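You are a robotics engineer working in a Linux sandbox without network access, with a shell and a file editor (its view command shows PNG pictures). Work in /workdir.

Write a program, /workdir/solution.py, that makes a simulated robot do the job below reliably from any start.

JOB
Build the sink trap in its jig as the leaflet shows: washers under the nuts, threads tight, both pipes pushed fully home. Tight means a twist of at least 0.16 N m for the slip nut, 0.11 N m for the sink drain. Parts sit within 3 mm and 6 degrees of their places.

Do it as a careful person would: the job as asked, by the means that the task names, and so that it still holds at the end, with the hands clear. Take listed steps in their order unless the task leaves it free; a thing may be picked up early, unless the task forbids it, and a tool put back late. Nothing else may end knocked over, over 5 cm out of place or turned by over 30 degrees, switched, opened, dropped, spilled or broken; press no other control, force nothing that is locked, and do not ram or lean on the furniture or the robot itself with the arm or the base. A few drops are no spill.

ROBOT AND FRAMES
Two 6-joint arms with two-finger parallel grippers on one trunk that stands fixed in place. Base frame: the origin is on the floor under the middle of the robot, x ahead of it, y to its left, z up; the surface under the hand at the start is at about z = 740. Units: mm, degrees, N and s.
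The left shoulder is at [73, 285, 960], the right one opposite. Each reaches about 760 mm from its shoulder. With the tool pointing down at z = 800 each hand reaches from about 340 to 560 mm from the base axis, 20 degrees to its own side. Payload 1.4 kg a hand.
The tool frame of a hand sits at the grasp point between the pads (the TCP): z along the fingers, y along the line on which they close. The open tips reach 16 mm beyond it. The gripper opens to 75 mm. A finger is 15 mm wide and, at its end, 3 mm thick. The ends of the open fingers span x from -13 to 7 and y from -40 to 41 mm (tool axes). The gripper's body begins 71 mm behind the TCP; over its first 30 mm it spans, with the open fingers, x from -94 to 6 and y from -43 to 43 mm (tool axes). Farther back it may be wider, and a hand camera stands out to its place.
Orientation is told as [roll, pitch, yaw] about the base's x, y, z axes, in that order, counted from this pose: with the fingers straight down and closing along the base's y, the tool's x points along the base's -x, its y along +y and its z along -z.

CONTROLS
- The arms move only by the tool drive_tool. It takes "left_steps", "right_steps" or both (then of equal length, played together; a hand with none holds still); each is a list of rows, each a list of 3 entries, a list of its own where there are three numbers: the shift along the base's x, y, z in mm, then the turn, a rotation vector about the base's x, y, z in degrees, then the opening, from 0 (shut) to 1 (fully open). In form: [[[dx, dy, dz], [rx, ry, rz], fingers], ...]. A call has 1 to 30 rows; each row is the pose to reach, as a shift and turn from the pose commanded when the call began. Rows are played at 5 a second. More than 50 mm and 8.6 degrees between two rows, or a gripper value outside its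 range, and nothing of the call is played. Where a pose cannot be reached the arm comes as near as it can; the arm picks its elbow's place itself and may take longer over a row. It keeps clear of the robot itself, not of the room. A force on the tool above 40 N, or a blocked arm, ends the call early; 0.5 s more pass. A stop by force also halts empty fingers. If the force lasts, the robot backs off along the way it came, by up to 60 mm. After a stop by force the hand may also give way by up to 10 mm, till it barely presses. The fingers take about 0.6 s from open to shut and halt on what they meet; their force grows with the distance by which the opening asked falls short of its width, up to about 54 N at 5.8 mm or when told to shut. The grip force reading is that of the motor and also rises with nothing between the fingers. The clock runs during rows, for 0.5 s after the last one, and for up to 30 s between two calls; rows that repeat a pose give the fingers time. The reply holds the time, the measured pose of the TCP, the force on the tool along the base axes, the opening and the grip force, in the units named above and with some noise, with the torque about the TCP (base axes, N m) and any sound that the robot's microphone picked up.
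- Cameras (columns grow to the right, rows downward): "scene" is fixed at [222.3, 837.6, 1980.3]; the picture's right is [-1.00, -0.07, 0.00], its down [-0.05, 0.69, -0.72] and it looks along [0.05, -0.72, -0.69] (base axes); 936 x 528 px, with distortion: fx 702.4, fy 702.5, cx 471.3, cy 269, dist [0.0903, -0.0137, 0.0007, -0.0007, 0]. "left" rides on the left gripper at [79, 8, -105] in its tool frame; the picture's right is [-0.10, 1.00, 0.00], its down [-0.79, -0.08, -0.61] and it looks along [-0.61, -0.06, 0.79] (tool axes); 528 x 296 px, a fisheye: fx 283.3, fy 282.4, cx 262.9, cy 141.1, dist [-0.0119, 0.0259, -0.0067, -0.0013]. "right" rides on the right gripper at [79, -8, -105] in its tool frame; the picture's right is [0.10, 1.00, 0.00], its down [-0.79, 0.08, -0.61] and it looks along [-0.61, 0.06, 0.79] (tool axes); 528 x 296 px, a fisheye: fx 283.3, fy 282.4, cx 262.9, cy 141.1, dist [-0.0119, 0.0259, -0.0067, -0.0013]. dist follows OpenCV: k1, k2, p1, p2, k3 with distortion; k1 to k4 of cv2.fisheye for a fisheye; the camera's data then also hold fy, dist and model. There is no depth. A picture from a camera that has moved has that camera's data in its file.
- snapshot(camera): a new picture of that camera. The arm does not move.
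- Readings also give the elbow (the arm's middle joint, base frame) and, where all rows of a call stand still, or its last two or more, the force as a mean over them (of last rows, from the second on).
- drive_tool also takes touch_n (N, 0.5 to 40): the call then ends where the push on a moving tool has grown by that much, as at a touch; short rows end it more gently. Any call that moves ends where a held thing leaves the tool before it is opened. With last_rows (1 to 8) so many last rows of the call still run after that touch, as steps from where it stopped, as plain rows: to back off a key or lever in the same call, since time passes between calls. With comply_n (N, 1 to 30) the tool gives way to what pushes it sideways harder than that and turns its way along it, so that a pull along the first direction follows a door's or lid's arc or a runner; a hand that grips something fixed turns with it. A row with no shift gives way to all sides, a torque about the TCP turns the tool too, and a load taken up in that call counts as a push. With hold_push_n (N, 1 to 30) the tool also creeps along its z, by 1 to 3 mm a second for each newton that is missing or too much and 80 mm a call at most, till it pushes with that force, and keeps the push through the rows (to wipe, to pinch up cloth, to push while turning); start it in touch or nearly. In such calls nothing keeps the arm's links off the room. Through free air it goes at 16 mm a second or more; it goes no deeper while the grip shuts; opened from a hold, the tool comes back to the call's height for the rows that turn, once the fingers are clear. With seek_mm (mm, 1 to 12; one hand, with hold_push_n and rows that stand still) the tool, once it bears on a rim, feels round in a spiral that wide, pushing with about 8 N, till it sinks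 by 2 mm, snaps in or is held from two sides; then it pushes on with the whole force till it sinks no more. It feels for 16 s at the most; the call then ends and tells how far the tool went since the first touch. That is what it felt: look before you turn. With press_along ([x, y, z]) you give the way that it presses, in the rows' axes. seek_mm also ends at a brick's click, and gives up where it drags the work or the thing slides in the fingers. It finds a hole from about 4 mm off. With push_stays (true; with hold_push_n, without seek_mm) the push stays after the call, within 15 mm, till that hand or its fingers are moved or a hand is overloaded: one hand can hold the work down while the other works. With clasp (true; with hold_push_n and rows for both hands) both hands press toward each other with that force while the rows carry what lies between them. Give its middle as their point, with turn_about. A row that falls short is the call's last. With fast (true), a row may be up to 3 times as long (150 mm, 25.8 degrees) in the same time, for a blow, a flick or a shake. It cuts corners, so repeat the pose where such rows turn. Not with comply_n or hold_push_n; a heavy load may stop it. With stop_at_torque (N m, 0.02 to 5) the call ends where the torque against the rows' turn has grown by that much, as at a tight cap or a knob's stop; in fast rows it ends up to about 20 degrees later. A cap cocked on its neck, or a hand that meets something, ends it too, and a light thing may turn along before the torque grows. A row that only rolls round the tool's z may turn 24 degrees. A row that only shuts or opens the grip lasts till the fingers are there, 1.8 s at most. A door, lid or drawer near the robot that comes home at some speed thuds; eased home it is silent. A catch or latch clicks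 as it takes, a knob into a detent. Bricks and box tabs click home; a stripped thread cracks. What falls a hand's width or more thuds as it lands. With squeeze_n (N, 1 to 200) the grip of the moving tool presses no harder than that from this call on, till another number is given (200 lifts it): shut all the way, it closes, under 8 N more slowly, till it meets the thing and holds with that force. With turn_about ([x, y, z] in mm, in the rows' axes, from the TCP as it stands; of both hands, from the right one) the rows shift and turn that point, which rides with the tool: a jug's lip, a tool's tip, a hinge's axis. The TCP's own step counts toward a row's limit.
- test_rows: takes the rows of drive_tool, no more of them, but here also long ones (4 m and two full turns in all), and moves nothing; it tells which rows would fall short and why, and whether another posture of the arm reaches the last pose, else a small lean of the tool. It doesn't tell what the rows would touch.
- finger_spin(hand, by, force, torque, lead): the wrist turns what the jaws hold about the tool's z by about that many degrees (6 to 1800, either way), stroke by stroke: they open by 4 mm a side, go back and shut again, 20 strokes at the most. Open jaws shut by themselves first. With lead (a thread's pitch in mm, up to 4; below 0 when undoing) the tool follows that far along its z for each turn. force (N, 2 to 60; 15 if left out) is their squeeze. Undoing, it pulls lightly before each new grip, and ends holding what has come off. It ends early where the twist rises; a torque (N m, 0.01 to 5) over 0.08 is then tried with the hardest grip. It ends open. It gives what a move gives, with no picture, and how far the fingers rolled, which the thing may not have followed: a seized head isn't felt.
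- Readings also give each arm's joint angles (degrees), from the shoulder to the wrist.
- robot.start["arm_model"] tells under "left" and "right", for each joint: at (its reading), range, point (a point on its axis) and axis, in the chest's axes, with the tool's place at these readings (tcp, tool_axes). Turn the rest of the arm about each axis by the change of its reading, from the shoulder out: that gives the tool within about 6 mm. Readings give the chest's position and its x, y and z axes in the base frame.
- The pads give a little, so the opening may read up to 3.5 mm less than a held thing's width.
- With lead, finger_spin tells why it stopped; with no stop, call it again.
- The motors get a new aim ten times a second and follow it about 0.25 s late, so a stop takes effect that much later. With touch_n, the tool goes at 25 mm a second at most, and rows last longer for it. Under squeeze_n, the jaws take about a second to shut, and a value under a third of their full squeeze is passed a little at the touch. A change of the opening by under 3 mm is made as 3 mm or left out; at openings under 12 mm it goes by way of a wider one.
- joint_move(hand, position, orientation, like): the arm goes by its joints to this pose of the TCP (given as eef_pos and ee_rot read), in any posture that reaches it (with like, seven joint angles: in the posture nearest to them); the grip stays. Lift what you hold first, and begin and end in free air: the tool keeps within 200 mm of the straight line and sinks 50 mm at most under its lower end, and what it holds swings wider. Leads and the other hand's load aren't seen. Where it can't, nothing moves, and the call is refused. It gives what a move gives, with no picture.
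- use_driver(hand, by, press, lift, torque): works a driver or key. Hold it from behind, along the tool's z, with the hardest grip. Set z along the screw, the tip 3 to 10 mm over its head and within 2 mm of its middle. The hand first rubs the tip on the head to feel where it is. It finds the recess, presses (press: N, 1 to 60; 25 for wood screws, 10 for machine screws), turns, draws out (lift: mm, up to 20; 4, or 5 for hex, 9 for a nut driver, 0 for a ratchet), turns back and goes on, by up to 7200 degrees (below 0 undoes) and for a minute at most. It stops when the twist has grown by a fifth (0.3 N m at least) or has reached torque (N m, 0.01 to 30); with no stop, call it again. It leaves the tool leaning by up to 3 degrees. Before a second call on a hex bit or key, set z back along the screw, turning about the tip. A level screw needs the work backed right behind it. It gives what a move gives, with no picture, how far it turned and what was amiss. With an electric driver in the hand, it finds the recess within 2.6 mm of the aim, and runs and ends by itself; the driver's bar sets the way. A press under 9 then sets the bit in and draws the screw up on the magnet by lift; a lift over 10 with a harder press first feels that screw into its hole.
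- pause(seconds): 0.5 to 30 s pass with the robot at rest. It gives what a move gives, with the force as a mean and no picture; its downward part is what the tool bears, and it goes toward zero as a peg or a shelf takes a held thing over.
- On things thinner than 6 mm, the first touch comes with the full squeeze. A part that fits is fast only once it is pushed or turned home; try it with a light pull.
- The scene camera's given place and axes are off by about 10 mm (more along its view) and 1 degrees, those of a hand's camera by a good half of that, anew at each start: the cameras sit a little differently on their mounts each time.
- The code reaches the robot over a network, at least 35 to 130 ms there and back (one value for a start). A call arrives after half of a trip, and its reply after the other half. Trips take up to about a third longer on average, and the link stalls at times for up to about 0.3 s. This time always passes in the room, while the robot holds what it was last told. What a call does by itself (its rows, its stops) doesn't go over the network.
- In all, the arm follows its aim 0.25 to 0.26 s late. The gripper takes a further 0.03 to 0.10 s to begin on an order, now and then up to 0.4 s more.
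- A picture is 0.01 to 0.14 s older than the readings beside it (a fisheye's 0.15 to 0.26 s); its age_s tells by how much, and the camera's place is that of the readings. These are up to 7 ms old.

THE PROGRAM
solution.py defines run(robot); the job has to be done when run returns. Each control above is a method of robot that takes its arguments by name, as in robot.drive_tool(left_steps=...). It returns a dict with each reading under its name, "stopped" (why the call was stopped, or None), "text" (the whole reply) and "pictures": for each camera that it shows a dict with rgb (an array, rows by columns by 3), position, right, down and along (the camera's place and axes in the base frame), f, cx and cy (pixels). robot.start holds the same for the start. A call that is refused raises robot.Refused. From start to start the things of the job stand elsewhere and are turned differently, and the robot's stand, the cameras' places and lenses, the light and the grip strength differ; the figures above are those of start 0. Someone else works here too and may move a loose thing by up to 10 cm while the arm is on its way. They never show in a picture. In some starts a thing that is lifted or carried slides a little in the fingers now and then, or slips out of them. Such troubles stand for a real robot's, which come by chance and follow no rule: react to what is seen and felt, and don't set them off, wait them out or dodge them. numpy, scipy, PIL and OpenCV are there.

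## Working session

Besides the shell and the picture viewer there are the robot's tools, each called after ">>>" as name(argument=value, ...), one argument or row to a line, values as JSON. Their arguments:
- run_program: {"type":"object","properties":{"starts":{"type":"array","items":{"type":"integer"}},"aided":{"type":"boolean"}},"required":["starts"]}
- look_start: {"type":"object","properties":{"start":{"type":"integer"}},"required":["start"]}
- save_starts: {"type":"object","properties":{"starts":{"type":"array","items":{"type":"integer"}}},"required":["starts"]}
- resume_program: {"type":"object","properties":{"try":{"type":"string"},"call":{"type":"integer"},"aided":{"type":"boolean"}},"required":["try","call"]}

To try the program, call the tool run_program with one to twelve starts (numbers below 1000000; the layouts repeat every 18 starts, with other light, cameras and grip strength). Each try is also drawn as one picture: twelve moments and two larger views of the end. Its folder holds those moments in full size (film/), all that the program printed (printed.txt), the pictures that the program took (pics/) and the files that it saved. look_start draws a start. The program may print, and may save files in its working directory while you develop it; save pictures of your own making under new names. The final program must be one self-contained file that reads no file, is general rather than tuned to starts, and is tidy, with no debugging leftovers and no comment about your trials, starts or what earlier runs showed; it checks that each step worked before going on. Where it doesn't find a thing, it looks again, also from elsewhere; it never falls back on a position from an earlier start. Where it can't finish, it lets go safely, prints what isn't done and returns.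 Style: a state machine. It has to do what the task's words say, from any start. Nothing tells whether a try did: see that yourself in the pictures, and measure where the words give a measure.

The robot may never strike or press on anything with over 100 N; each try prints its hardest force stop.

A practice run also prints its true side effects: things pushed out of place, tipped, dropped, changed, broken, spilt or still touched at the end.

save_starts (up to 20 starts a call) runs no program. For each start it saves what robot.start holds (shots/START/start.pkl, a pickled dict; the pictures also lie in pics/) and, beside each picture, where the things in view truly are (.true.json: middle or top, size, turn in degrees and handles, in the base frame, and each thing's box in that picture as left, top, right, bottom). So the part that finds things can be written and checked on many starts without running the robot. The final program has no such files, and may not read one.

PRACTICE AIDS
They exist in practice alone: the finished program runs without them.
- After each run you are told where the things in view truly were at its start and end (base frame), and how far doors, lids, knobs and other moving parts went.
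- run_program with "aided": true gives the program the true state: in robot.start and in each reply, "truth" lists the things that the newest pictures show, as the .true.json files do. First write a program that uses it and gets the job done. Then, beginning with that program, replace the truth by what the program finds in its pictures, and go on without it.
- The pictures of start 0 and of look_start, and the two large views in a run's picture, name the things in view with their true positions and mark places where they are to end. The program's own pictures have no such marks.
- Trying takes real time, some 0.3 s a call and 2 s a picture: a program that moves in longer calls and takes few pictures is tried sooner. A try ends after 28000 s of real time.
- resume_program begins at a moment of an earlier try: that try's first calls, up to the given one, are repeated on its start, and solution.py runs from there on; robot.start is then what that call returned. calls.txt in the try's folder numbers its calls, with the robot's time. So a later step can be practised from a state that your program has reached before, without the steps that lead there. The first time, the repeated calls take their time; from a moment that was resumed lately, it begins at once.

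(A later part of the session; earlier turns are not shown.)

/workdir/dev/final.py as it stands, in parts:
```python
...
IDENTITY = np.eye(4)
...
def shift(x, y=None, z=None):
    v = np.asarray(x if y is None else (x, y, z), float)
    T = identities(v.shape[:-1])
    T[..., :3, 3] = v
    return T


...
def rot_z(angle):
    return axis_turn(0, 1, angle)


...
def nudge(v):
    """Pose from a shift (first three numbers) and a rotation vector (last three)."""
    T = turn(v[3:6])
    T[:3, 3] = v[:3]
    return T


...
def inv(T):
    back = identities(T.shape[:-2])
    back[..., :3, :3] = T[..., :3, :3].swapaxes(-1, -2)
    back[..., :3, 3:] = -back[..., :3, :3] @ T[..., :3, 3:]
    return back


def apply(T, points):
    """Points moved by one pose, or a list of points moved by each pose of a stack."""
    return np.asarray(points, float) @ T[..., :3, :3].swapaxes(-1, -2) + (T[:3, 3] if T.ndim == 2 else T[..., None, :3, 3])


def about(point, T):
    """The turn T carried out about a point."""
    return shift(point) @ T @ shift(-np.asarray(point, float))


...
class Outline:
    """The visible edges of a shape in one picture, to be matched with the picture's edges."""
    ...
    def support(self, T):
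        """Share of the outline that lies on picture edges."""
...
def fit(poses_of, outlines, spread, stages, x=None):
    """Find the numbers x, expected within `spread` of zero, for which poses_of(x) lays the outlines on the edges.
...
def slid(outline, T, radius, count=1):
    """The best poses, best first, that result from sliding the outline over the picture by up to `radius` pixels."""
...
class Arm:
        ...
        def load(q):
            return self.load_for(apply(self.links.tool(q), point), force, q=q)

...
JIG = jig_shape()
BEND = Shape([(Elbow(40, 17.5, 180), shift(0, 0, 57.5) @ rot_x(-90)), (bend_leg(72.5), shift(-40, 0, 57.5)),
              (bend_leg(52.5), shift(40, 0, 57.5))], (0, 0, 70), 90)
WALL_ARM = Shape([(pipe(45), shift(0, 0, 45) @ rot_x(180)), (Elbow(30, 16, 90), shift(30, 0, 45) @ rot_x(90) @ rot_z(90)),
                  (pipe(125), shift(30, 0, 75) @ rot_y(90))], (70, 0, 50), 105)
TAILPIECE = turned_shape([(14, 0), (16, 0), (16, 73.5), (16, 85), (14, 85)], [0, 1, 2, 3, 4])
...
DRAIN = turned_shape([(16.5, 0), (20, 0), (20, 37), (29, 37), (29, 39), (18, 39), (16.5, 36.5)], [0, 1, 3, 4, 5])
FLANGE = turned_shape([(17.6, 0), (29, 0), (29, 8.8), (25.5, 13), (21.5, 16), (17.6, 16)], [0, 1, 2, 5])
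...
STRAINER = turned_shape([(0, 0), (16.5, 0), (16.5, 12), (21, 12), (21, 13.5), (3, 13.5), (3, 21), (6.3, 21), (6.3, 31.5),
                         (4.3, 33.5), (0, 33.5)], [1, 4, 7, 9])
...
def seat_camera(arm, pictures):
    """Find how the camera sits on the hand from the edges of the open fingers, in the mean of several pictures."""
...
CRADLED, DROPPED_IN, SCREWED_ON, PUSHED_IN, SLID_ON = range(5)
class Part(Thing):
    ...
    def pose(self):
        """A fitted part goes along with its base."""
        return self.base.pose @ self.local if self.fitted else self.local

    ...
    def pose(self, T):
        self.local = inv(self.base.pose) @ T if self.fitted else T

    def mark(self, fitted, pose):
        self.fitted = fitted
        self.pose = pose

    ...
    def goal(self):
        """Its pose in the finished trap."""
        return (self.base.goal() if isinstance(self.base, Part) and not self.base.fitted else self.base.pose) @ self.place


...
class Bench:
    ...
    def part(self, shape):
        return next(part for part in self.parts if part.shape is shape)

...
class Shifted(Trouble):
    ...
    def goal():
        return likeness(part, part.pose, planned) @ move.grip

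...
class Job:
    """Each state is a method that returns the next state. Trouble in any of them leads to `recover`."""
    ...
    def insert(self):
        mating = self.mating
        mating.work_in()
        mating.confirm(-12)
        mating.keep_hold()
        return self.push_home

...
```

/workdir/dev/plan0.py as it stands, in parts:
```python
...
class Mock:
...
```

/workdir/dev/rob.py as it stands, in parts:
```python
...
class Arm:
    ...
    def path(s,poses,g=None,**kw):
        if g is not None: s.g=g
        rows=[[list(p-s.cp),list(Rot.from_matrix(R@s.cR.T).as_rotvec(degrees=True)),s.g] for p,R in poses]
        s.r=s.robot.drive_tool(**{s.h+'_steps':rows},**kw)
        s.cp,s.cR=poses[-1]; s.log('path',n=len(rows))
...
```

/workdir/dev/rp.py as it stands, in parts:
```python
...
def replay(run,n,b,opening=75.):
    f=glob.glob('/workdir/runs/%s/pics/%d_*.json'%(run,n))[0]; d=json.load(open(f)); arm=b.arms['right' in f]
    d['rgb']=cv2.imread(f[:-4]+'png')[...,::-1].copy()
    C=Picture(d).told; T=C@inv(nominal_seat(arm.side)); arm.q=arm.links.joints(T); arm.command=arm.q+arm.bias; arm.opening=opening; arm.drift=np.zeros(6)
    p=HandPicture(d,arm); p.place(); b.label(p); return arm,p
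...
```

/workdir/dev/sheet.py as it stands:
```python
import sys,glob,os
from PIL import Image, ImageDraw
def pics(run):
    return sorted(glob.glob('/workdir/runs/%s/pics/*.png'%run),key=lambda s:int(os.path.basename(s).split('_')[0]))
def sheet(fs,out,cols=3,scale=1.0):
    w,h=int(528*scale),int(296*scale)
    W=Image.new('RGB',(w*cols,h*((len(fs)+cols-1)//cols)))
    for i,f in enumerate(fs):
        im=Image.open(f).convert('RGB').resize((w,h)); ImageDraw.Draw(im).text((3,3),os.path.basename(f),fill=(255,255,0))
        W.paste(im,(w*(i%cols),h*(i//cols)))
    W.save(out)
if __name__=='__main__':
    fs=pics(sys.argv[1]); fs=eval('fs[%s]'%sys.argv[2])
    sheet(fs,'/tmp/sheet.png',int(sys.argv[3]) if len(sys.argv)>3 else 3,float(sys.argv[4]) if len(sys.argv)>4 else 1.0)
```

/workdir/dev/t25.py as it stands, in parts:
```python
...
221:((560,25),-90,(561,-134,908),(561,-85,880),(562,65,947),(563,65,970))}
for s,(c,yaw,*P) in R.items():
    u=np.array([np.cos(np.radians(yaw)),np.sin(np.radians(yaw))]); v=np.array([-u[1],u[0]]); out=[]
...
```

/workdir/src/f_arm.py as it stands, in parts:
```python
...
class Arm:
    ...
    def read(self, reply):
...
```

View /tmp/sheet.png

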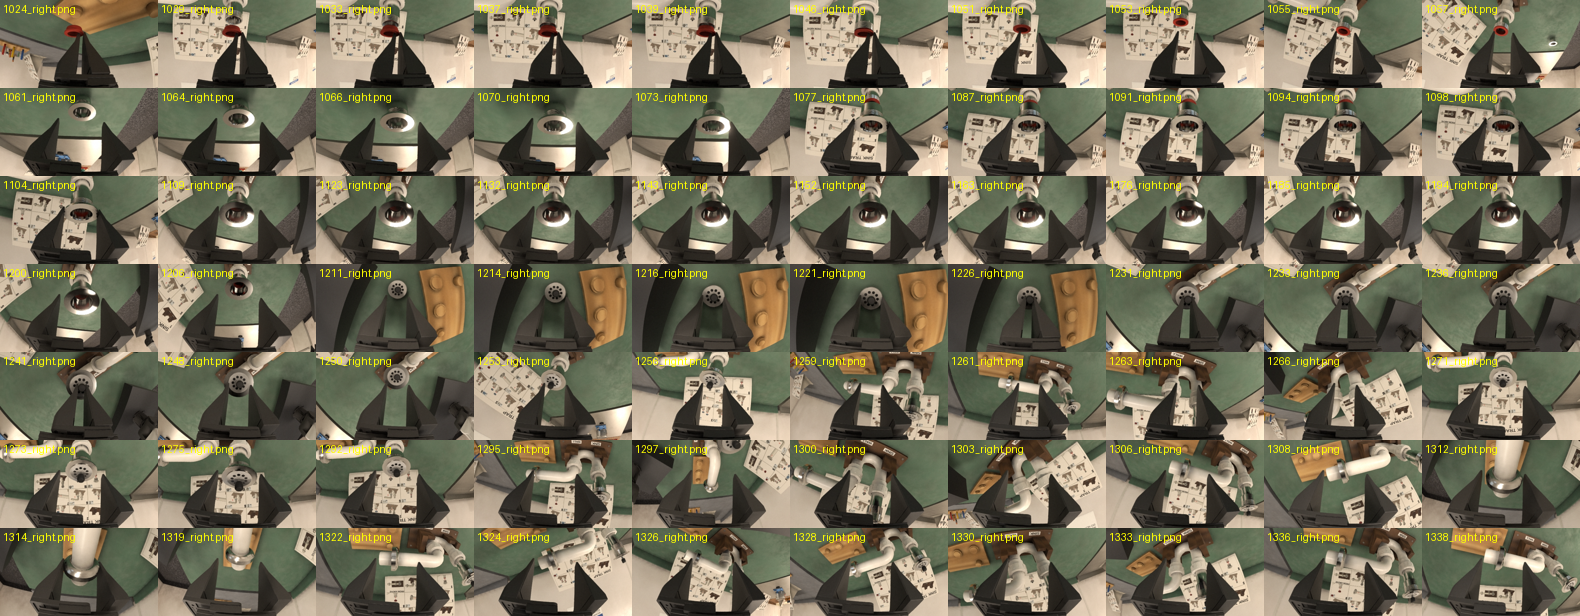

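```bash
cd /workdir; sed -n 1,120p src/f_arm.py; cat src/g_models.py | sed -n 1,68p; grep -n "class Thing" -A32 src/j_space.py
```

```text
# ---------------------------------------------------------------- moving an arm

HOME = np.array([0.0, -12.0, 97.0, 70.0, 90.0, 0.0])
JOINT_SETS = np.array([[(k >> j) & 1 for j in range(6)] for k in range(64)], float)


class Trouble(Exception):
    """A step did not work out; the message says how."""


class Arm:
    """One arm. Its joints stick within a dead band round their command, so it is commanded joint by joint."""
    JERK = np.array([0.12, 0.18, 0.28, 0.18, 0.1, 0.1])
    PULL = np.array([0.35, 0.4, 0.3, 0.3, 0.28, 0.32])
    SHAKE = np.array([[0, 1, -1, 0, 1, 0], [1, 0, 0, 1, 0, 1], [0, -1, 1, 0, -1, 0], [-1, 0, 0, -1, 0, -1]])

    def __init__(self, robot, name, arms):
        self.robot, self.name, self.arms = robot, name, arms
        self.side = 1 if name == 'right' else -1
        self.links = Kinematics(self.side)
        self.errors, self.drift = np.zeros(len(ARM_ERROR_SPREAD)), np.zeros(6)
        self.seat = nominal_seat(self.side)
        self.fingers, self.squeeze = 1.0, 200.0
        self.held, self.hold, self.width = None, IDENTITY, 0.0
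        self.bias, self.more_band, self.more_tap = np.array([0, 0.07, -0.2, 0, 0, 0]), np.zeros(6), np.zeros((2, 6))
        self.heard = ''
        self.read(robot.start)
        self.lose_step()

    @property
    def other(self):
        return next(arm for arm in self.arms if arm is not self)

    def read(self, reply):
        told = shift(reply[self.name + '_eef_pos'])
        told[:3, :3] = Rotation.from_euler('xyz', reply[self.name + '_ee_rot'], degrees=True).as_matrix()
        q, noise = np.delete(np.array(reply[self.name + '_joint angles'], float), 2), np.repeat([0.05, 0.03], 3)
        miss, J = difference(self.links.tool(q), told @ TOOL_DOWN) / noise, self.links.jacobian(q, told[:3, 3]) / noise[:, None]
        self.q = q + np.linalg.solve(J.T @ J + np.eye(6) / 0.03 ** 2, J.T @ miss)
        self.opening = float(reply[self.name + '_gripper_width'])
        self.torque = np.array(reply[self.name + '_torque'], float)

    def call(self, control, **arguments):
        try:
            reply = getattr(self.robot, control)(**arguments)
        except self.robot.Refused as refusal:
            raise Trouble('the robot refused a move (%s)' % refusal)
        for arm in self.arms:
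            arm.read(reply)
            if reply['stopped']:
                arm.lose_step()
        self.heard += str(reply.get('heard') or '')
        return reply

    def lose_step(self):
        """After a stop the robot takes the measured pose for the command, which is then known only roughly."""
        self.command, self.in_step, self.way = self.q, False, np.zeros(6)

    # -- where the hand is

    def true_joints(self, q, lead=0.0):
        return q + self.drift + arm_bends(self.errors, self.links.gravity(q), lead)

    def joints(self):
        """How the joints truly stand now."""
        return self.true_joints(self.q, self.command - self.q)

    def tool(self):
        return self.links.tool(self.joints())

    def readings_for(self, q):
        """The readings at which the joints truly stand at q."""
        return 2 * q - self.true_joints(q, self.balance(q))

    def look(self):
        picture = HandPicture(self.robot.snapshot(camera=self.name)['pictures'][self.name], self)
        picture.place()
        return picture

    # -- commands

    def band(self, q):
        """How far the command runs ahead of joints that move."""
        return np.array([0.18, 0.13 * max(self.links.gravity(q)[1], 4.0), 0.9, 0.72, 0.68, 0.55]) + self.more_band

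    def balance(self, q):
        """The lead of the command that just bears the arm and what it holds."""
        if self.held is None:
            return self.bias
        return self.bias + self.load_for(apply(self.links.tool(q) @ self.hold, self.held.shape.middle), self.held.weight * UP, q=q)

    def load_for(self, point, force, torque=(0, 0, 0), q=None):
        """The further lead with which the tool exerts a force (N) at a point, and a torque (N m)."""
        J = self.links.jacobian(self.q if q is None else q, point)
        return (np.degrees(np.asarray(force) @ J[:3]) / 1000 + np.asarray(torque) @ J[3:]) / STIFFNESS

    def learn_lag(self, slid):
        """Learn from joints that have just slid through free air."""
        surprise = slid * (self.command - self.q - self.balance(self.q) - self.way * self.band(self.q))
        note('lag', self, slid)
        if self.in_step:
            self.bias = self.bias + 0.15 * np.clip(surprise, -0.8, 0.8)
            self.more_band = np.clip(self.more_band + 0.1 * self.way * np.clip(surprise, -0.8, 0.8), -0.4, 0.8)
        self.in_step &= norm(surprise) < 2.2

    def row_count(self, a, b):
        """How many rows it takes at least to go from one set of joint angles to another."""
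        probe = self.links.tool(np.linspace(a, b, 9))
        steps = as_nudge(inv(probe[:-1]) @ probe[1:])
        return 8 * max(np.linalg.norm(steps[:, :3], axis=1).max() / 42, np.linalg.norm(steps[:, 3:], axis=1).max() / 7.8,
                       np.abs(b - a).max() / 80)

    def rows_to(self, commands):
        rows = [self.command]
        for command in np.clip(commands, JOINT_LOW, JOINT_HIGH):
            rows += list(np.linspace(rows[-1], command, int(self.row_count(rows[-1], command)) + 2)[1:])
        return rows[1:]



# ---------------------------------------------------------------- the jig and the parts
# Each part's frame has z up as it is assembled, and its origin at its lowest point.

TABLE, NEUTRAL, WOOD, BROWN, BLUE, RED, UNKNOWN = range(7)
WHITE, CHROME = 7, 8  # two kinds of NEUTRAL


def rectangle(x0, x1, y0, y1, z):
    return [(x0, y0, z), (x1, y0, z), (x1, y1, z), (x0, y1, z), (x0, y0, z)]


def jig_shape():
    """The jig, with x from SINK to WALL and its labels toward -y."""
    plate, wall, cheek = 10.1, 85.8, 76.5
    solids, lines = [Box((-110, -60, 0), (110, 60, plate))], [rectangle(-110, 110, -60, 60, z) for z in (0, plate)]
    for s in (-1, 1):
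        solids += [Box((s * 58.1, -32, plate), (s * 78.2, 32, wall - 1.7)), Box((s * 61, -32, plate), (s * 78.2, 32, wall))]
        lines += [rectangle(s * 19.8, s * 60.6, -53, -38.1, plate), rectangle(s * 61, s * 78.2, -32, 32, wall),
                  [(s * 78.2, -32, plate), (s * 78.2, 32, plate)]]
        for u in (-1, 1):
            solids.append(Box((s * 31.15, u * 17.9, plate), (s * 78.2, u * 32, cheek - 1.7)))
            lines += [[(s * 78.2, u * 32, wall), (s * 78.2, u * 32, plate), (s * 31.15, u * 32, plate),
                       (s * 31.15, u * 32, cheek), (s * 58.1, u * 32, cheek)],
                      [(s * 31.15, u * 32, plate), (s * 31.15, u * 17.9, plate), (s * 31.15, u * 17.9, cheek - 2.9)],
                      [(s * 31.15, u * 32, cheek), (s * 31.15, u * 20.8, cheek)]]
    return Shape(solids + [Lines(*lines)], (0, 0, 30), 130, 1.5)


def turned_shape(profile, rings, hue=None):
    profile = np.array(profile, float)
    (radius, top), bottom = profile.max(0), profile[:, 1].min()
    return Shape([Turned(profile, profile[rings])], (0, 0, (top + bottom) / 2), np.hypot(radius, (top - bottom) / 2) + 1, 0.6, hue)


def bend_leg(length):
    profile = [(14, 0), (17.5, 0), (17.5, length - 30), (21.5, length - 28), (21.5, length), (20, length),
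               (20, length - 3), (16.2, length - 3.1), (16.2, length - 26), (14, length - 26)]
    return Turned(profile, profile[3:6])


def pipe(length):
    return Turned([(14, 0), (16, 0), (16, length), (14, length)], [(16, length), (14, length)])


JIG = jig_shape()
BEND = Shape([(Elbow(40, 17.5, 180), shift(0, 0, 57.5) @ rot_x(-90)), (bend_leg(72.5), shift(-40, 0, 57.5)),
              (bend_leg(52.5), shift(40, 0, 57.5))], (0, 0, 70), 90)
WALL_ARM = Shape([(pipe(45), shift(0, 0, 45) @ rot_x(180)), (Elbow(30, 16, 90), shift(30, 0, 45) @ rot_x(90) @ rot_z(90)),
                  (pipe(125), shift(30, 0, 75) @ rot_y(90))], (70, 0, 50), 105)
TAILPIECE = turned_shape([(14, 0), (16, 0), (16, 73.5), (16, 85), (14, 85)], [0, 1, 2, 3, 4])
NUT = turned_shape([(22, 0), (25.5, 0), (25.5, 18), (24.5, 20), (16.85, 20), (16.85, 16.6), (22, 16.6)], [0, 1, 3, 4, 5])
DRAIN = turned_shape([(16.5, 0), (20, 0), (20, 37), (29, 37), (29, 39), (18, 39), (16.5, 36.5)], [0, 1, 3, 4, 5])
FLANGE = turned_shape([(17.6, 0), (29, 0), (29, 8.8), (25.5, 13), (21.5, 16), (17.6, 16)], [0, 1, 2, 5])
WASHER = turned_shape([(16.5, 0), (18.1, 0), (19, 9.8), (16.5, 9.8)], [0, 1, 2, 3], BLUE)
GASKET = turned_shape([(10.6, 0), (13, 0), (13, 7.3), (16, 7.3), (16, 9.8), (10.6, 9.8)], [0, 1, 3, 4, 5], RED)
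STRAINER = turned_shape([(0, 0), (16.5, 0), (16.5, 12), (21, 12), (21, 13.5), (3, 13.5), (3, 21), (6.3, 21), (6.3, 31.5),
                         (4.3, 33.5), (0, 33.5)], [1, 4, 7, 9])
BOARD = Shape([Box((-110, -67.5, 0), (110, 67.5, 14)), Lines(*[rectangle(-110, 110, -67.5, 67.5, z) for z in (0, 14)])],
              (0, 0, 7), 130, 1.5)
PEG_TOPS = np.array([(x, -35, 22.0) for x in (-75, -5, 65)])
PEGS = Shape([(Turned([(0, 14), (r, 14), (r, top), (0, top)], []), shift(x, y, 0))
              for x, y, r, top in ((-75, -35, 17, 22), (-5, -35, 17, 22), (65, -35, 14, 22), (65, -35, 9, 25), (-75, 30, 13, 34))],
             (0, 0, 20), 110)
LEAFLET = Shape([(Box((-214, -1, 0), (214, 150, 315)), rot_x(-30))], (0, 150, 100), 300, 3.0)
LEAFLET_FACE = apply(rot_x(-30), [(-216, 0, -2), (216, 0, -2), (216, 0, 315), (-216, 0, 315)])
JIG_LABELS = [np.array(rectangle(s * 17, s * 64, -56, -35, 10)[:4], float) for s in (-1, 1)]
```

```bash
cd /workdir/dev; sed -n '/^class HandPicture/,$p' ../src/f_arm.py; cat > t26.py <<'E'
from rp import *
from sheet import pics
from multiprocessing import Pool
exec(open('t25.py').read().split('for s,(c')[0])
TRUE=R
def built(s):
    job=Job(Mock()); b=job.bench; c,yaw=TRUE[s][:2]; b.jig.pose=shift(*c,740)@rot_z(yaw)
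    for p in b.parts: p.mark(True,p.goal()); p.done=True; p.fast=p.how in (SCREWED_ON,PUSHED_IN)
    b.part(FLANGE).local=b.part(FLANGE).local@shift(-1.6,0,0)
    return b
def prep(s):
    b=built(s); run='079_start%d'%s; out=[]; fs=pics(run)
    for side,arm in zip(('left','right'),b.arms):
        ns=[int(os.path.basename(f).split('_')[0]) for f in fs if side in f][:8]
        seat_camera(arm,[replay(run,n,b)[1] for n in ns])
    for f in fs[-7:]:
        n=int(os.path.basename(f).split('_')[0]); arm,p=replay(run,n,b,71.)
        T=inv(p.pose)@b.jig.pose; things=[b.jig]+[q for q in b.parts if not q.is_soft]
        def placed(T): return [(t.shape,T@inv(b.jig.pose)@t.pose) for t in things]
        def outs(T):
            pl=placed(T); return [Outline(p,*one,[o for o in pl if o is not one]) for one in pl]
        o=Outline(p,JIG,T,placed(T)[1:],spacing=5); oa=Outline(p,WALL_ARM,inv(p.pose)@b.part(WALL_ARM).pose,spacing=4)
        G=(slid(o,T,45,3) if o.count>30 else [])+([U@inv(b.part(WALL_ARM).pose)@b.jig.pose for U in slid(oa,inv(p.pose)@b.part(WALL_ARM).pose,45,2)] if oa.count>20 else [])
        best=(0,None,0)
        for U in G:
            for st in ((10,8,6),(5,3,2)):
                x,_=fit(lambda x:[V for _,V in placed(U@nudge(x))],outs(U),[20,20,20,5,5,5],st); U=U@nudge(x)
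            O=outs(U); sup=np.average([o.support(V) for o,(_,V) in zip(O,placed(U))],weights=[o.count+1e-6 for o in O])
            if sup>best[0]: best=(sup,U,O[0].count)
        if best[0]>.6:
            p.pose=b.jig.pose@inv(best[1]); p.arm=None; p.n=n; out.append(p)
            e=apply(inv(b.jig.pose),p.pose[:3,3]); print(s,n,arm.name,'%.2f'%best[0],'jig',best[2],'eye',e.round(0),flush=True)
        else: print(s,n,'failed %.2f'%best[0])
    pickle.dump(out,open('/tmp/last%d.pkl'%s,'wb'))
if __name__=='__main__':
    with Pool(2) as pool: pool.map(prep,list(TRUE))
E
time python t26.py
```

```text
class HandPicture(Picture):
    """A hand camera's picture, with the state of the arm that took it."""

    def __init__(self, data, arm):
        super().__init__(data)
        self.arm, self.q, self.lead, self.opening = arm, arm.q, arm.command - arm.q, arm.opening
        self.whole, self.hues, self.kind, self.other_q = self.free, None, None, arm.other.q

    def place(self):
        """Work out the camera's pose, and which pixels the gripper covers, from the present calibration."""
        self.tool = self.arm.links.tool(self.arm.true_joints(self.q, self.lead))
        self.pose = self.tool @ self.arm.seat
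        covered = np.zeros(self.whole.shape, np.uint8)
        for block in hand_blocks(self.arm.side, self.opening):
            for corners in block[ConvexHull(block, qhull_options='QJ').simplices]:
                self.paint(covered, apply(inv(self.arm.seat), corners), 1)
        self.free = self.whole & (cv2.dilate(covered, np.ones((5, 5), np.uint8)) == 0)multiprocessing.pool.RemoteTraceback: 
"""
Traceback (most recent call last):
  File "/workdir/dev/t26.py", line 15, in prep
    seat_camera(arm,[replay(run,n,b)[1] for n in ns])
                     ~~~~~~^^^^^^^^^
  File "/workdir/dev/rp.py", line 3, in replay
    f=glob.glob('/workdir/runs/%s/pics/%d_*.json'%(run,n))[0]; d=json.load(open(f)); arm=b.arms['right' in f]
      ~~~~~~~~~~~~~~~~~~~~~~~~~~~~~~~~~~~~~~~~~~~~~~~~~~~~^^^
IndexError: list index out of range
"""

The above exception was the direct cause of the following exception:

Traceback (most recent call last):
  File "/workdir/dev/t26.py", line 36, in <module>
    with Pool(2) as pool: pool.map(prep,list(TRUE))
                          ~~~~~~~~^^^^^^^^^^^^^^^^^
IndexError: list index out of range

real	0m1.302s
user	0m1.670s
sys	0m0.238s
```

```bash
cd /workdir/dev; sed -i "s#pics/%d_\*.json#pics/%03d_*.json#" rp.py; sed -i "s#if side in f\]\[:8\]#if side in f][1:9]#" t26.py; time python t26.py 2>&1 | sort | tail -80
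```

```text
210 1374 failed 0.00
210 1377 right 0.85 jig 351 eye [ 279. -158.  319.]
210 1379 right 0.81 jig 163 eye [  55. -223.  307.]
210 1381 right 0.86 jig 495 eye [  64. -196.  252.]
210 1384 right 0.91 jig 454 eye [ -86. -216.  231.]
210 1387 right 0.82 jig 473 eye [ 158. -167.  281.]
210 1389 right 0.87 jig 337 eye [242. -88. 330.]
211 1449 right 0.73 jig 24 eye [ 156. -184.  225.]
211 1451 right 0.79 jig 117 eye [  63. -229.  314.]
211 1453 right 0.79 jig 399 eye [ 254. -171.  322.]
211 1455 right 0.81 jig 451 eye [ 101. -180.  244.]
211 1457 right 0.85 jig 398 eye [ -19. -223.  189.]
211 1460 right 0.76 jig 357 eye [ 158. -153.  298.]
211 1462 right 0.90 jig 357 eye [256. -88. 321.]
212 1485 right 0.86 jig 388 eye [ 158. -214.  241.]
212 1487 right 0.88 jig 440 eye [ 200. -221.  293.]
212 1489 right 0.79 jig 103 eye [  31. -193.  336.]
212 1491 right 0.84 jig 465 eye [ 119. -191.  250.]
212 1493 right 0.86 jig 406 eye [ -16. -228.  215.]
212 1496 right 0.87 jig 466 eye [ 165. -158.  296.]
212 1499 right 0.83 jig 16 eye [  57. -113.  319.]
213 1391 failed 0.00
213 1393 right 0.85 jig 406 eye [ 178. -175.  363.]
213 1395 right 0.77 jig 106 eye [   5. -181.  338.]
213 1397 right 0.86 jig 394 eye [  64. -188.  223.]
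213 1400 right 0.90 jig 384 eye [ -67. -217.  186.]
213 1403 right 0.81 jig 306 eye [ 155. -138.  305.]
213 1405 right 0.83 jig 3 eye [ 56. -79. 331.]
215 1315 failed 0.17
215 1318 right 0.81 jig 402 eye [  94. -161.  379.]
215 1320 right 0.83 jig 244 eye [243. -94. 380.]
215 1323 right 0.79 jig 483 eye [  91. -174.  245.]
215 1326 right 0.86 jig 409 eye [ -34. -224.  191.]
215 1329 right 0.81 jig 210 eye [ 162. -114.  321.]
215 1331 failed 0.43
216 1324 failed 0.26
216 1326 right 0.85 jig 420 eye [ 229. -215.  304.]
216 1328 right 0.77 jig 164 eye [  58. -206.  345.]
216 1330 right 0.81 jig 473 eye [  59. -198.  246.]
216 1333 right 0.88 jig 444 eye [ -90. -208.  261.]
216 1336 right 0.81 jig 407 eye [ 152. -148.  301.]
216 1338 right 0.81 jig 397 eye [188. -81. 342.]
217 1668 right 0.77 jig 321 eye [ 167. -199.  238.]
217 1670 right 0.80 jig 269 eye [ 121. -237.  301.]
217 1672 right 0.84 jig 379 eye [ 279. -170.  312.]
217 1675 right 0.83 jig 434 eye [  96. -183.  217.]
217 1678 right 0.86 jig 413 eye [ -57. -221.  220.]
217 1681 right 0.78 jig 419 eye [ 150. -151.  309.]
217 1683 right 0.88 jig 412 eye [ 251. -104.  312.]
218 1866 left 0.79 jig 0 eye [ -51. -161.  297.]
218 1869 left 0.78 jig 120 eye [ -21. -189.  317.]
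218 1872 left 0.63 jig 93 eye [-110.  -43.  327.]
218 1875 left 0.78 jig 449 eye [  51. -170.  279.]
218 1878 left 0.82 jig 502 eye [-105. -166.  298.]
218 1882 left 0.81 jig 397 eye [ 139. -183.  276.]
218 1887 right 0.79 jig 361 eye [ 235. -141.  300.]
219 1515 left 0.64 jig 0 eye [-241.   -2.  249.]
219 1519 left 0.82 jig 87 eye [-112.  -33.  329.]
219 1522 left 0.85 jig 343 eye [  98. -229.  312.]
219 1524 left 0.87 jig 422 eye [  57. -197.  254.]
219 1527 left 0.82 jig 499 eye [-127. -179.  266.]
219 1531 right 0.84 jig 427 eye [ 153. -164.  303.]
219 1533 right 0.78 jig 377 eye [237. -91. 328.]
220 1381 left 0.79 jig 282 eye [-116.  -12.  375.]
220 1384 left 0.74 jig 94 eye [ -64. -150.  321.]
220 1386 left 0.82 jig 424 eye [ 125. -215.  331.]
220 1388 left 0.89 jig 430 eye [  57. -184.  245.]
220 1391 left 0.81 jig 496 eye [-133. -157.  259.]
220 1394 right 0.82 jig 58 eye [ 168. -164.  266.]
220 1396 right 0.83 jig 0 eye [  88. -127.  298.]
221 1592 failed 0.56
221 1595 failed 0.54
221 1597 left 0.84 jig 282 eye [ 106. -272.  276.]
221 1599 left 0.87 jig 448 eye [  83. -189.  223.]
221 1601 left 0.87 jig 465 eye [ -86. -196.  241.]
221 1605 right 0.81 jig 49 eye [ 168. -176.  280.]
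221 1607 right 0.65 jig 5 eye [  91. -142.  301.]
real	1m4.776s
user	1m58.269s
sys	0m1.592s
```

```bash
cd /workdir/dev; cat > t27.py <<'E'
from t26 import *
def joint(b,pictures,cam=(3,3,3,.6,.6,.6),bendp=(0.3,0.3,0.3,2.0,2.0,0.6),pipe=(.06,.06,.15,.2,.2),drop=(),stages=((4,3),(2,2))):
    things=[t for t in [b.jig]+[q for q in b.parts if not q.is_soft] if t.shape not in drop]
    bend,arm,tail,fl=map(b.part,(BEND,WALL_ARM,TAILPIECE,FLANGE))
    free={bend:bendp,arm:(*pipe,2.),tail:(*pipe,.1),fl:(.4,.4,3,2,2,.1),b.part(STRAINER):(.6,.6,.5,1,1,.1)}
    def pose_of(t,N): return t.pose if t is b.jig else pose_of(t.base,N)@t.local@about(t.pivot,N.get(t,IDENTITY))
    def poses_of(x):
        n=nudge(x.reshape(-1,6)); N=dict(zip(free,n)); P=np.array([pose_of(t,N) for t in things])
        return np.concatenate([c@inv(p.pose)@P for p,c in zip(pictures,n[len(free):])])
    spread=np.concatenate([*free.values()]+[cam]*len(pictures)); x=np.zeros(len(spread))
    for st in stages:
        O=[]
        for p,P in zip(pictures,np.split(poses_of(x),len(pictures))):
            pl=[(t.shape,T) for t,T in zip(things,P)]; O+=[Outline(p,*one,[o for o in pl if o is not one]) for one in pl]
        x,H=fit(poses_of,O,spread,st,x)
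    N=dict(zip(free,nudge(x.reshape(-1,6))))
    return [apply(inv(b.jig.pose)@pose_of(b.part(s),N),np.array(m,float)) for s,m in ((FLANGE,(0,0,8)),(WALL_ARM,(70,0,37)),(DRAIN,(0,0,19.5)),(STRAINER,(0,0,16.7)))],x,np.sqrt(np.diag(np.linalg.inv(H)))
def truth(s):
    c,yaw,*P=TRUE[s]; T=shift(*c,740)@rot_z(yaw)
    return [apply(inv(T),np.array(p,float)) if p else np.full(3,np.nan) for p in P]
def one(a):
    s,kw,sel=a; b=built(s); ps=pickle.load(open('/tmp/last%d.pkl'%s,'rb')); ps=ps[sel]
    est,x,sd=joint(b,ps,**kw); return s,np.array(est),np.array(truth(s)),x,sd
if __name__=='__main__':
  with Pool(2) as pool:
    for kw,sel in (({},slice(-6,None)),):
        r=pool.map(one,[(s,kw,sel) for s in TRUE]); E=[]
        for s,est,tr,x,sd in r:
            print(s,'bend',x[:6],'sd',sd[3:6],'swing %.1f'%x[11],'| flange',est[0].round(1),tr[0].round(1),'drain',est[2].round(1),tr[2].round(1)); E.append(est-tr)
        E=np.array(E); print('mean',np.nanmean(E,0).round(2).tolist(),'\nsd',np.nanstd(E,0).round(2).tolist())
E
time python t27.py
```

```text
multiprocessing.pool.RemoteTraceback: 
"""
Traceback (most recent call last):
  File "/workdir/dev/t27.py", line 23, in one
    est,x,sd=joint(b,ps,**kw); return s,np.array(est),np.array(truth(s)),x,sd
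             ~~~~~^^^^^^^^^^^
  File "/workdir/dev/t27.py", line 13, in joint
    for p,P in zip(pictures,np.split(poses_of(x),len(pictures))):
                                     ~~~~~~~~^^^
  File "/workdir/dev/t27.py", line 8, in poses_of
    n=nudge(x.reshape(-1,6)); N=dict(zip(free,n)); P=np.array([pose_of(t,N) for t in things])
  File "/workdir/src/a_geom.py", line 88, in nudge
    T = turn(v[3:6])
  File "/workdir/src/a_geom.py", line 78, in turn
    T[:3, :3] = cv2.Rodrigues(np.radians(np.asarray(vector, float)))[0]
                ~~~~~~~~~~~~~^^^^^^^^^^^^^^^^^^^^^^^^^^^^^^^^^^^^^^^
cv2.error: OpenCV(4.12.0) /io/opencv/modules/calib3d/src/calibration_base.cpp:131: error: (-2:Unspecified error) in function 'void cv::Rodrigues(cv::InputArray, cv::OutputArray, cv::OutputArray)'
> Input matrix must be 1x3 or 3x1 for a rotation vector, or 3x3 for a rotation matrix:
>     '((srcSz == Size(3, 1) || srcSz == Size(1, 3)) && srccn == 1) || (srcSz == Size(1, 1) && srccn == 3) || (srcSz == Size(3, 3) && srccn == 1)'
> where
>     'srcSz' is [6 x 3]

"""

The above exception was the direct cause of the following exception:

Traceback (most recent call last):
  File "/workdir/dev/t27.py", line 27, in <module>
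    r=pool.map(one,[(s,kw,sel) for s in TRUE]); E=[]
cv2.error: OpenCV(4.12.0) /io/opencv/modules/calib3d/src/calibration_base.cpp:131: error: (-2:Unspecified error) in function 'void cv::Rodrigues(cv::InputArray, cv::OutputArray, cv::OutputArray)'
> Input matrix must be 1x3 or 3x1 for a rotation vector, or 3x3 for a rotation matrix:
>     '((srcSz == Size(3, 1) || srcSz == Size(1, 3)) && srccn == 1) || (srcSz == Size(1, 1) && srccn == 3) || (srcSz == Size(3, 3) && srccn == 1)'
> where
>     'srcSz' is [6 x 3]


real	0m1.360s
user	0m1.735s
sys	0m0.280s
```

```bash
cd /workdir/dev; sed -i 's/n=nudge(x.reshape(-1,6))/n=list(map(nudge,x.reshape(-1,6)))/; s/zip(free,nudge(x.reshape(-1,6)))/zip(free,map(nudge,x.reshape(-1,6)))/' t27.py; time python t27.py
```

```text
210 bend [ 0.38  0.19 -0.26  0.04  0.11 -0.21] sd [0.13 0.11 0.15] swing 0.1 | flange [162.1  -0.5 167.1] [163.   0. 167.] drain [-39.5   0.2 206.9] [-39.   0. 207.]
211 bend [ 0.43 -0.04 -0.17 -0.18  0.15 -0.2 ] sd [0.14 0.11 0.16] swing 1.0 | flange [161.3   1.9 167.2] [162.   3. 168.] drain [-39.2   0.5 207. ] [-39.   2. 207.]
212 bend [ 0.42  0.07 -0.28 -0.1  -0.19 -0.05] sd [0.14 0.11 0.16] swing 0.4 | flange [159.7   1.  167.9] [160.   1. 169.] drain [-40.    0.4 206.7] [-40.   1. 207.]
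213 bend [ 0.4   0.   -0.28  0.28 -0.05 -0.03] sd [0.14 0.1  0.15] swing 0.3 | flange [160.8   0.2 167.7] [161.   0. 168.] drain [-39.7  -0.5 206.8] [-40.   0. 207.]
215 bend [ 0.06 -0.13 -0.31 -0.27 -0.58 -0.11] sd [0.14 0.11 0.15] swing 0.8 | flange [159.1   1.9 169. ] [159.2   2.4 170. ] drain [-41.4   0.6 206.4] [-42.3   1.7 206. ]
216 bend [ 0.14 -0.28 -0.17 -0.57 -0.5  -0.13] sd [0.13 0.11 0.14] swing 1.1 | flange [158.9   2.8 168.8] [158.4   3.8 170. ] drain [-41.1   1.3 206.6] [-41.7   3.1 206. ]
217 bend [ 0.42 -0.25 -0.38  0.84 -0.29 -0.02] sd [0.13 0.1  0.14] swing 1.4 | flange [160.9   1.2 168.3] [161.   1. 169.] drain [-40.2  -2.3 206.5] [-40.  -2. 207.]
218 bend [ 0.39  0.01 -0.35 -0.11 -0.41  0.25] sd [0.12 0.11 0.13] swing 0.9 | flange [159.8   2.7 168.6] [160.   3. 169.] drain [-40.6   0.3 206.5] [-41.   1. 207.]
219 bend [ 0.38  0.25 -0.32  0.11 -0.43  0.11] sd [0.13 0.11 0.14] swing -0.8 | flange [158.9  -1.3 168.7] [159.  -2. 169.] drain [-40.6  -0.1 206.5] [-41.   0. 207.]
220 bend [ 0.28  0.16 -0.24 -0.04 -0.11 -0.03] sd [0.14 0.12 0.15] swing -0.2 | flange [159.3  -0.1 167.6] [159.   0. 168.] drain [-39.9   0.4 206.8] [-40.   1. 207.]
221 bend [ 0.31 -0.13 -0.14 -0.4  -0.08 -0.06] sd [0.16 0.12 0.18] swing 0.4 | flange [159.5   1.4 167.7] [159.   1. 168.] drain [-39.9   0.9 206.9] [-40.   2. 207.]
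mean [[-0.11, -0.19, -0.58], [0.45, -0.22, -9.04], [0.19, -0.73, -0.12], [0.02, -0.78, 0.82]] 
sd [[0.42, 0.54, 0.38], [0.28, 0.46, 0.32], [0.39, 0.57, 0.33], [0.42, 0.73, 0.28]]
real	0m9.891s
user	0m17.116s
sys	0m0.470s
```

```bash
cd /workdir/dev; cat > t28.py <<'E'
from t27 import *
S=slice(-6,None)
V={'more':(dict(stages=((4,3),(3,2),(2,2,2),(2,2))),S),
'loosecam':(dict(cam=(8,8,8,2,2,2),stages=((4,3),(3,2),(2,2))),S),
'rigid':(dict(cam=(8,8,8,2,2,2),pipe=(.02,.02,.02,.03,.03),bendp=(.1,.1,.1,2,2,.6),stages=((4,3),(3,2),(2,2))),S),
'nochrome':(dict(cam=(8,8,8,2,2,2),drop=(TAILPIECE,DRAIN,STRAINER,FLANGE),stages=((4,3),(3,2),(2,2))),S),
'freepipe':(dict(cam=(8,8,8,2,2,2),pipe=(.2,.2,.4,.7,.7),stages=((4,3),(3,2),(2,2))),S),
}
if __name__=='__main__':
  with Pool(2) as pool:
    for k,(kw,sel) in V.items():
        r=pool.map(one,[(s,kw,sel) for s in TRUE]); E=np.array([est-tr for s,est,tr,x,sd in r])
        print(k,'flange',np.nanmean(E,0)[0],np.nanstd(E,0)[0],'drain',np.nanmean(E,0)[2],np.nanstd(E,0)[2],'\n   drain y',E[:,2,1].round(1),'bend',np.mean([x[:6] for *_,x,sd in r],0),'arm',np.mean([x[6:12] for *_,x,sd in r],0),'tail',np.mean([x[12:18] for *_,x,sd in r],0))
E
time python t28.py
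```

```text
more flange [-0.11 -0.19 -0.58] [0.41 0.53 0.38] drain [ 0.19 -0.73 -0.12] [0.39 0.57 0.33] 
   drain y [ 0.2 -1.5 -0.6 -0.6 -1.1 -1.8 -0.3 -0.7 -0.1 -0.6 -1.1] bend [ 0.33 -0.01 -0.26 -0.04 -0.22 -0.04] arm [ 0.01  0.02  0.12 -0.16 -0.07  0.49] tail [-0.    0.01 -0.08 -0.04  0.01 -0.  ]
loosecam flange [-0.17  0.22 -0.51] [0.3  0.43 0.36] drain [ 0.11 -0.39 -0.15] [0.26 0.29 0.32] 
   drain y [ 0.1 -0.9 -0.3 -0.8  0.  -0.4 -0.6 -0.4 -0.2 -0.4 -0.4] bend [ 0.32  0.05 -0.26 -0.16 -0.25 -0.02] arm [ 0.01  0.02  0.12 -0.16 -0.06  0.52] tail [-0.    0.01 -0.08 -0.04  0.02 -0.  ]
rigid flange [-0.36  0.3  -0.4 ] [0.33 0.5  0.39] drain [-0.18 -0.54  0.09] [0.33 0.24 0.29] 
   drain y [-0.2 -0.9 -0.5 -0.9 -0.1 -0.5 -0.6 -0.6 -0.5 -0.8 -0.3] bend [ 0.14 -0.01 -0.08 -0.14 -0.29 -0.01] arm [ 0.    0.    0.   -0.01 -0.01  0.69] tail [ 0.  0. -0. -0.  0. -0.]
nochrome flange [-0.17  0.22 -0.51] [0.3  0.43 0.36] drain [ 0.11 -0.39 -0.15] [0.26 0.29 0.32] 
   drain y [ 0.1 -0.9 -0.3 -0.8  0.  -0.4 -0.6 -0.4 -0.2 -0.4 -0.4] bend [ 0.32  0.05 -0.26 -0.16 -0.25 -0.02] arm [ 0.01  0.02  0.12 -0.16 -0.06  0.52] tail [-0.    0.01 -0.08 -0.04  0.02 -0.  ]
freepipe flange [-0.12  0.23 -0.51] [0.3  0.41 0.38] drain [ 0.05 -0.24 -0.3 ] [0.25 0.3  0.3 ] 
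   drain y [ 0.2 -0.9 -0.1 -0.5  0.2 -0.2 -0.5 -0.4 -0.  -0.2 -0.2] bend [ 0.27  0.04 -0.24 -0.07 -0.18 -0.05] arm [ 0.07  0.06  0.17 -0.62 -0.12  0.4 ] tail [-0.05  0.06 -0.31 -0.26 -0.09 -0.  ]
real	0m54.641s
user	1m38.608s
sys	0m0.792s
```

```bash
cd /workdir; cat runs/079_start214/printed.txt; python - <<'E'
import sys; sys.path.insert(0,'dev')
from sheet import *
fs=pics('079_start214'); print(len(fs)); print(' '.join(os.path.basename(f)[:-4].replace('_left','l').replace('_right','r') for f in fs[60:200]))
E
grep -h -E "STATE (swing_back|push_home)|^[0-9]+ spin" runs/077_start18[1-9]/log.txt | awk '{if($2=="STATE") printf "\n%s %s:",$3,$4; else printf " %s",$3}' | grep -v tailpiece
```

```text
The trap bend is in place.
The slip washer is in place.
The slip washer is in place.
The slip nut is in place.
Trouble: the fingers did not close on the slip washer.
Trouble: the slip washer is not in the trap.
Trouble: the slip washer was not found.
Trouble: the slip washer is not in the trap.
Trouble: the slip washer was not found.
Trouble: the slip washer is not in the trap.
Trouble: the slip washer was not found.
Trouble: the slip washer is not in the trap.
Trouble: the slip washer was not found.
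Gave up: the slip washer was not found.
Not done: slip washer, slip nut, tailpiece, wall arm, wall flange, gasket, sink drain, strainer.
302
189l 193l 195l 201r 204r 207r 212r 225r 230r 234r 240r 254r 259r 261r 264r 266r 270r 274r 276r 282r 293r 298r 301r 305r 311r 317r 319r 321r 324r 328r 331r 333r 338r 342r 347r 349r 358r 361r 365r 371r 373r 377r 379r 383l 386l 388l 391l 395l 399l 407l 416l 424l 431l 438l 440l 445l 450l 458l 465l 472l 480l 487l 495l 502l 509l 517l 524l 530l 534l 537l 542l 544l 547l 554l 556l 561r 563r 566r 568r 571r 575l 577l 579l 582l 584l 586l 589r 591r 593r 595r 597r 599r 601r 603r 605r 609l 611l 613l 615l 618l 620l 622l 625l 628l 630l 632l 638r 641r 643r 645r 647r 650r 652r 654r 656r 658r 661r 666r 668r 671r 674r 677r 679r 682r 687l 689l 691l 693l 695l 697l 699l 701l 704r 706r 708r 710r 712r 714r 716r 718r

push_home wall: 1.08 0.14 4.53 3.9 4.22 4.28 4.24 4.33 4.48 4.28
push_home wall: -0.82 -0.18 0.15
push_home wall: -1.27 -0.31 -0.31
push_home wall: -0.99 -0.97 -0.32
push_home wall: -1.5 0.05 0.57
push_home wall: -0.7 -0.54
push_home wall: -0.48 -1.3 6.44 5.51 4.74 5.02 4.47 4.4 4.15
swing_back trap: 0.71
push_home wall: -1.83 -0.18 -0.22
push_home wall: -2.61 0.09 0.15
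push_home wall: -0.57 -0.98 -0.85 -0.97 -1.02 -0.85 -0.83 -0.83 -0.85
```

```bash
cd /workdir/dev; cat > t28.py <<'E'
from t27 import *
K=dict(cam=(8,8,8,2,2,2),pipe=(.15,.15,.3,.5,.5),stages=((5,3),(2,2)))
V={'all6':(K,slice(-6,None)),'first4':(K,slice(-6,-2)),'last4':(K,slice(-4,None))}
if __name__=='__main__':
  with Pool(2) as pool:
    for k,(kw,sel) in V.items():
        r=pool.map(one,[(s,kw,sel) for s in TRUE]); E=np.array([est-tr for s,est,tr,x,sd in r])
        print(k,'flange',np.nanmean(E,0)[0],np.nanstd(E,0)[0],'drain',np.nanmean(E,0)[2],np.nanstd(E,0)[2],'strainer',np.nanmean(E,0)[3],np.nanstd(E,0)[3],'\n   drain y',E[:,2,1].round(1),'flange y',E[:,0,1].round(1),'swing',np.array([x[11] for *_,x,sd in r]).round(1),'yaw',np.array([x[5] for *_,x,sd in r]).round(1))
E
time python t28.py
```

```text
all6 flange [-0.14  0.22 -0.51] [0.3  0.4  0.37] drain [ 0.09 -0.31 -0.24] [0.25 0.3  0.31] strainer [-0.12 -0.22  0.72] [0.43 0.32 0.27] 
   drain y [ 0.2 -0.9 -0.2 -0.6  0.1 -0.3 -0.6 -0.4 -0.1 -0.3 -0.4] flange y [-0.4 -0.2  0.4  0.2  0.7  0.2  0.2  0.3  0.2 -0.2  1.1] swing [-0.   1.1  0.4  0.2  0.8  1.1  1.3  0.8 -0.9 -0.3  0.3] yaw [-0.1 -0.2 -0.1 -0.  -0.1 -0.2  0.   0.3 -0.  -0.1 -0. ]
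first4 flange [-0.11  0.34 -0.5 ] [0.33 0.58 0.39] drain [-0.01 -0.32 -0.15] [0.29 0.29 0.34] strainer [-0.12 -0.13  0.66] [0.41 0.44 0.16] 
   drain y [ 0.  -1.   0.  -0.5 -0.1 -0.5 -0.4 -0.5 -0.2 -0.3 -0. ] flange y [-0.3 -0.1  0.6  0.2  0.6  0.2  0.2  0.2  0.4 -0.3  1.9] swing [ 0.1  1.3  0.4  0.2  0.9  1.2  1.5  0.7 -0.8 -0.4  0.9] yaw [-0.1 -0.2 -0.1  0.  -0.1 -0.1 -0.1  0.3 -0.  -0.1 -0.1]
last4 flange [-0.15  0.2  -0.48] [0.32 0.29 0.4 ] drain [ 0.01 -0.26 -0.25] [0.29 0.28 0.32] strainer [-0.22 -0.27  0.72] [0.44 0.25 0.35] 
   drain y [ 0.1 -0.8 -0.1 -0.7  0.1 -0.2 -0.4 -0.1 -0.1 -0.3 -0.3] flange y [-0.4 -0.   0.5  0.2  0.5  0.3  0.2  0.4  0.2 -0.2  0.6] swing [-0.   1.1  0.5  0.4  0.8  1.1  1.3  1.  -0.8 -0.3  0.3] yaw [-0.1 -0.2 -0.2 -0.1 -0.2 -0.2  0.1  0.2 -0.  -0.1 -0.2]
real	0m17.404s
user	0m31.914s
sys	0m0.435s
```

```bash
cd /workdir; for f in $(grep -l "STATE swing_back" runs/*/log.txt); do echo $f; grep -E "STATE (swing_back|inspect)|^[0-9]+ spin|EXAMINED wall arm" $f | sed -n '/STATE inspect/,$p' | awk '{if($2=="STATE") printf " %s",($3=="inspect"?"|":"SWING"); else if($2=="spin") printf " %s",$3; else printf " [%s %s %s %s %s]",$7,$(NF-4),$(NF-3),$(NF-2),$(NF-1)}'; echo; done; echo; for f in runs/06[5-9]*/log.txt runs/07*/log.txt; do grep -h -E "STATE (push_home|examine)|^[0-9]+ (spin|push )|EXAMINED wall arm" $f | sed -n '/STATE push_home wall/,/EXAMINED wall arm/p' | awk -v f=$f 'BEGIN{p=0}{if($2=="spin") {printf " %s",$3;p=0} else if($2=="push"&&!p){printf " PUSH";p=1} else if($2=="EXAMINED") printf " => [%s %s %s %s %s] %s\n",$7,$(NF-4),$(NF-3),$(NF-2),$(NF-1),substr(f,6,12)}'; done | tail -50
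```

```text
runs/070_start97/log.txt
 | [2.6 511 -30 887 y-88] SWING 2.92 2.34 2.35 2.31 2.3 | [2.9 512 -30 887 y-88] SWING 2.58 2.36 2.24 2.16 2.1 | [3.3 512 -30 886 y-88] SWING 2.73 2.56 2.51 2.49 2.47 | [2.7 512 -30 886 y-88] SWING 2.52 2.16 2.08 2.01 1.99 | [3.7 513 -31 886 y-88] SWING 2.86 2.34 2.29 2.28 2.21 | [3.3 515 -31 886 y-88] SWING 2.7 2.27 2.17 2.2 2.08 | [2.7 515 -31 886 y-88] | [3.8 515 -35 879 y-88] SWING 2.44 2.12 2.14 2.04 2.06 | [4.0 515 -36 878 y-88] | [3.3 514 -36 878 y-88] | [2.6 515 -36 876 y-88]
runs/072_start114/log.txt
 | [1.7 509 -130 887 y-90] SWING 1.68 1.45 1.55 1.6 1.6 1.57 1.67 1.66 | [1.3 510 -130 887 y-90] | [1.2 509 -135 880 y-89] | [1.6 512 -135 880 y-89] | [1.6 513 -135 880 y-89]
runs/077_start186/log.txt
 | [0.8 508 -138 874 y-90] | [1.1 508 -135 879 y-90] | [2.4 511 -135 879 y-90] SWING 0.71 | [0.6 511 -135 879 y-90] | [0.7 512 -135 879 y-90] | [0.7 509 -136 879 y-90] | [0.9 511 -133 882 y-90]

 -0.15 PUSH => [0.3 508 -234 881 y-91] 070_start101
 -0.99 -0.27 PUSH => [1.2 510 -237 876 y-90] 070_start103
 -0.43 PUSH => [0.9 300 -491 878 y-134] 070_start107
 -0.33 PUSH => [1.4 509 -236 877 y-91] 070_start65/
 0.01 PUSH => [2.1 511 -138 873 y-90] 070_start91/
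 -0.25 PUSH => [1.3 510 -37 874 y-90] 070_start92/
 -0.38 PUSH => [1.2 509 -87 876 y-91] 070_start93/
 0.42 PUSH => [1.0 561 -86 877 y-89] 070_start95/
 -0.63 PUSH => [0.6 508 -134 881 y-91] 070_start96/
 -2.32 -1.38 -0.11 PUSH => [3.5 513 -37 876 y-88] 070_start97/
 -0.88 -0.55 PUSH => [1.3 560 -187 875 y-90] 070_start98/
 0.57 PUSH 0.52 => [1.6 265 -529 877 y-134] 072_start108
 -0.52 PUSH -0.48 => [3.5 511 -139 870 y-91] 072_start109
 0.27 PUSH 0.96 0.51 => [1.3 511 -87 876 y-90] 072_start111
 -6.33 0.67 PUSH => [1.8 506 -39 871 y-92] 072_start112
 -0.76 PUSH -0.34 => [1.5 509 -37 876 y-91] 072_start112
 0.06 PUSH 0.41 => [1.1 561 -87 875 y-90] 072_start113
 -0.03 PUSH -0.06 => [2.3 512 -137 875 y-89] 072_start114
 -1.31 -0.36 PUSH -0.34 => [3.9 513 -33 881 y-89] 072_start115
 0.92 0.22 PUSH 0.1 => [0.9 511 -336 878 y-90] 072_start117
 -0.57 PUSH -2.33 -1.42 -1.3 -1.1 -0.93 -0.89 -0.82 -0.89 => [2.2 508 -337 876 y-91] 072_start118
 -0.14 PUSH 0.03 => [1.2 299 -491 877 y-136] 072_start125
 0.1 PUSH 1.03 0.89 0.83 0.81 0.86 0.76 => [1.3 510 -336 878 y-90] 072_start135
 -0.43 PUSH -0.11 => [1.2 509 -337 874 y-91] 072_start153
 -0.15 PUSH -0.15 => [0.1 512 -39 870 y-90] 073_start164
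 -0.01 PUSH 0.19 => [0.9 560 -87 876 y-90] 073_start167
 -2.28 0.96 0.48 PUSH 5.61 4.35 4.19 4.28 4.27 4.12 3.99 3.84 => [0.7 557 -189 871 y-91] 073_start170
 -0.56 PUSH -0.72 => [1.3 511 -337 876 y-90] 073_start171
 -0.17 PUSH -0.27 => [1.1 510 -335 879 y-90] 073_start172
 -1.74 -0.28 PUSH -0.73 => [1.0 511 -236 877 y-89] 073_start173
 0.31 PUSH 1.39 1.18 1.07 1.32 1.59 1.59 1.56 1.96 => [0.4 508 -239 871 y-90] 073_start175
 -0.04 PUSH -1.26 -0.72 => [1.7 510 -134 881 y-90] 073_start176
 -0.29 PUSH -0.63 => [0.9 510 -136 877 y-91] 073_start177
 -0.46 PUSH => [1.7 505 -89 871 y-92] 073_start178
 -1.23 -0.8 PUSH -1.02 -0.99 -1.01 -0.97 -0.94 -0.96 -0.86 -0.88 => [1.8 510 -85 879 y-91] 073_start178
 3.09 0.45 PUSH 0.3 => [3.0 296 -493 870 y-136] 073_start179
 1.08 0.14 PUSH 4.53 3.9 4.22 4.28 4.24 4.33 4.48 4.28 => [5.4 509 -139 872 y-90] 077_start181
 -0.82 -0.18 PUSH 0.15 => [1.2 511 -40 869 y-90] 077_start182
 -1.27 -0.31 PUSH -0.31 => [1.4 510 -87 876 y-90] 077_start183
 -0.99 -0.97 -0.32 PUSH => [1.4 506 -39 871 y-92] 077_start184
 -1.5 0.05 PUSH 0.57 => [1.8 512 -36 878 y-90] 077_start184
 -0.7 PUSH -0.54 => [1.3 560 -87 876 y-91] 077_start185
 -0.48 PUSH -1.3 6.44 5.51 4.74 5.02 4.47 4.4 4.15 => [1.8 508 -139 872 y-91] 077_start186
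 -1.83 -0.18 PUSH -0.22 => [1.8 510 -37 876 y-90] 077_start187
 -2.61 0.09 PUSH 0.15 => [1.5 560 -188 872 y-91] 077_start188
 -0.57 PUSH -0.98 -0.85 -0.97 -1.02 -0.85 -0.83 -0.83 -0.85 => [1.3 511 -335 879 y-90] 077_start189
 2.29 -0.0 PUSH -0.52 => [1.1 509 -335 879 y-89] 077_start190
 -0.53 PUSH -0.25 => [2.6 508 -239 870 y-91] 077_start191
```

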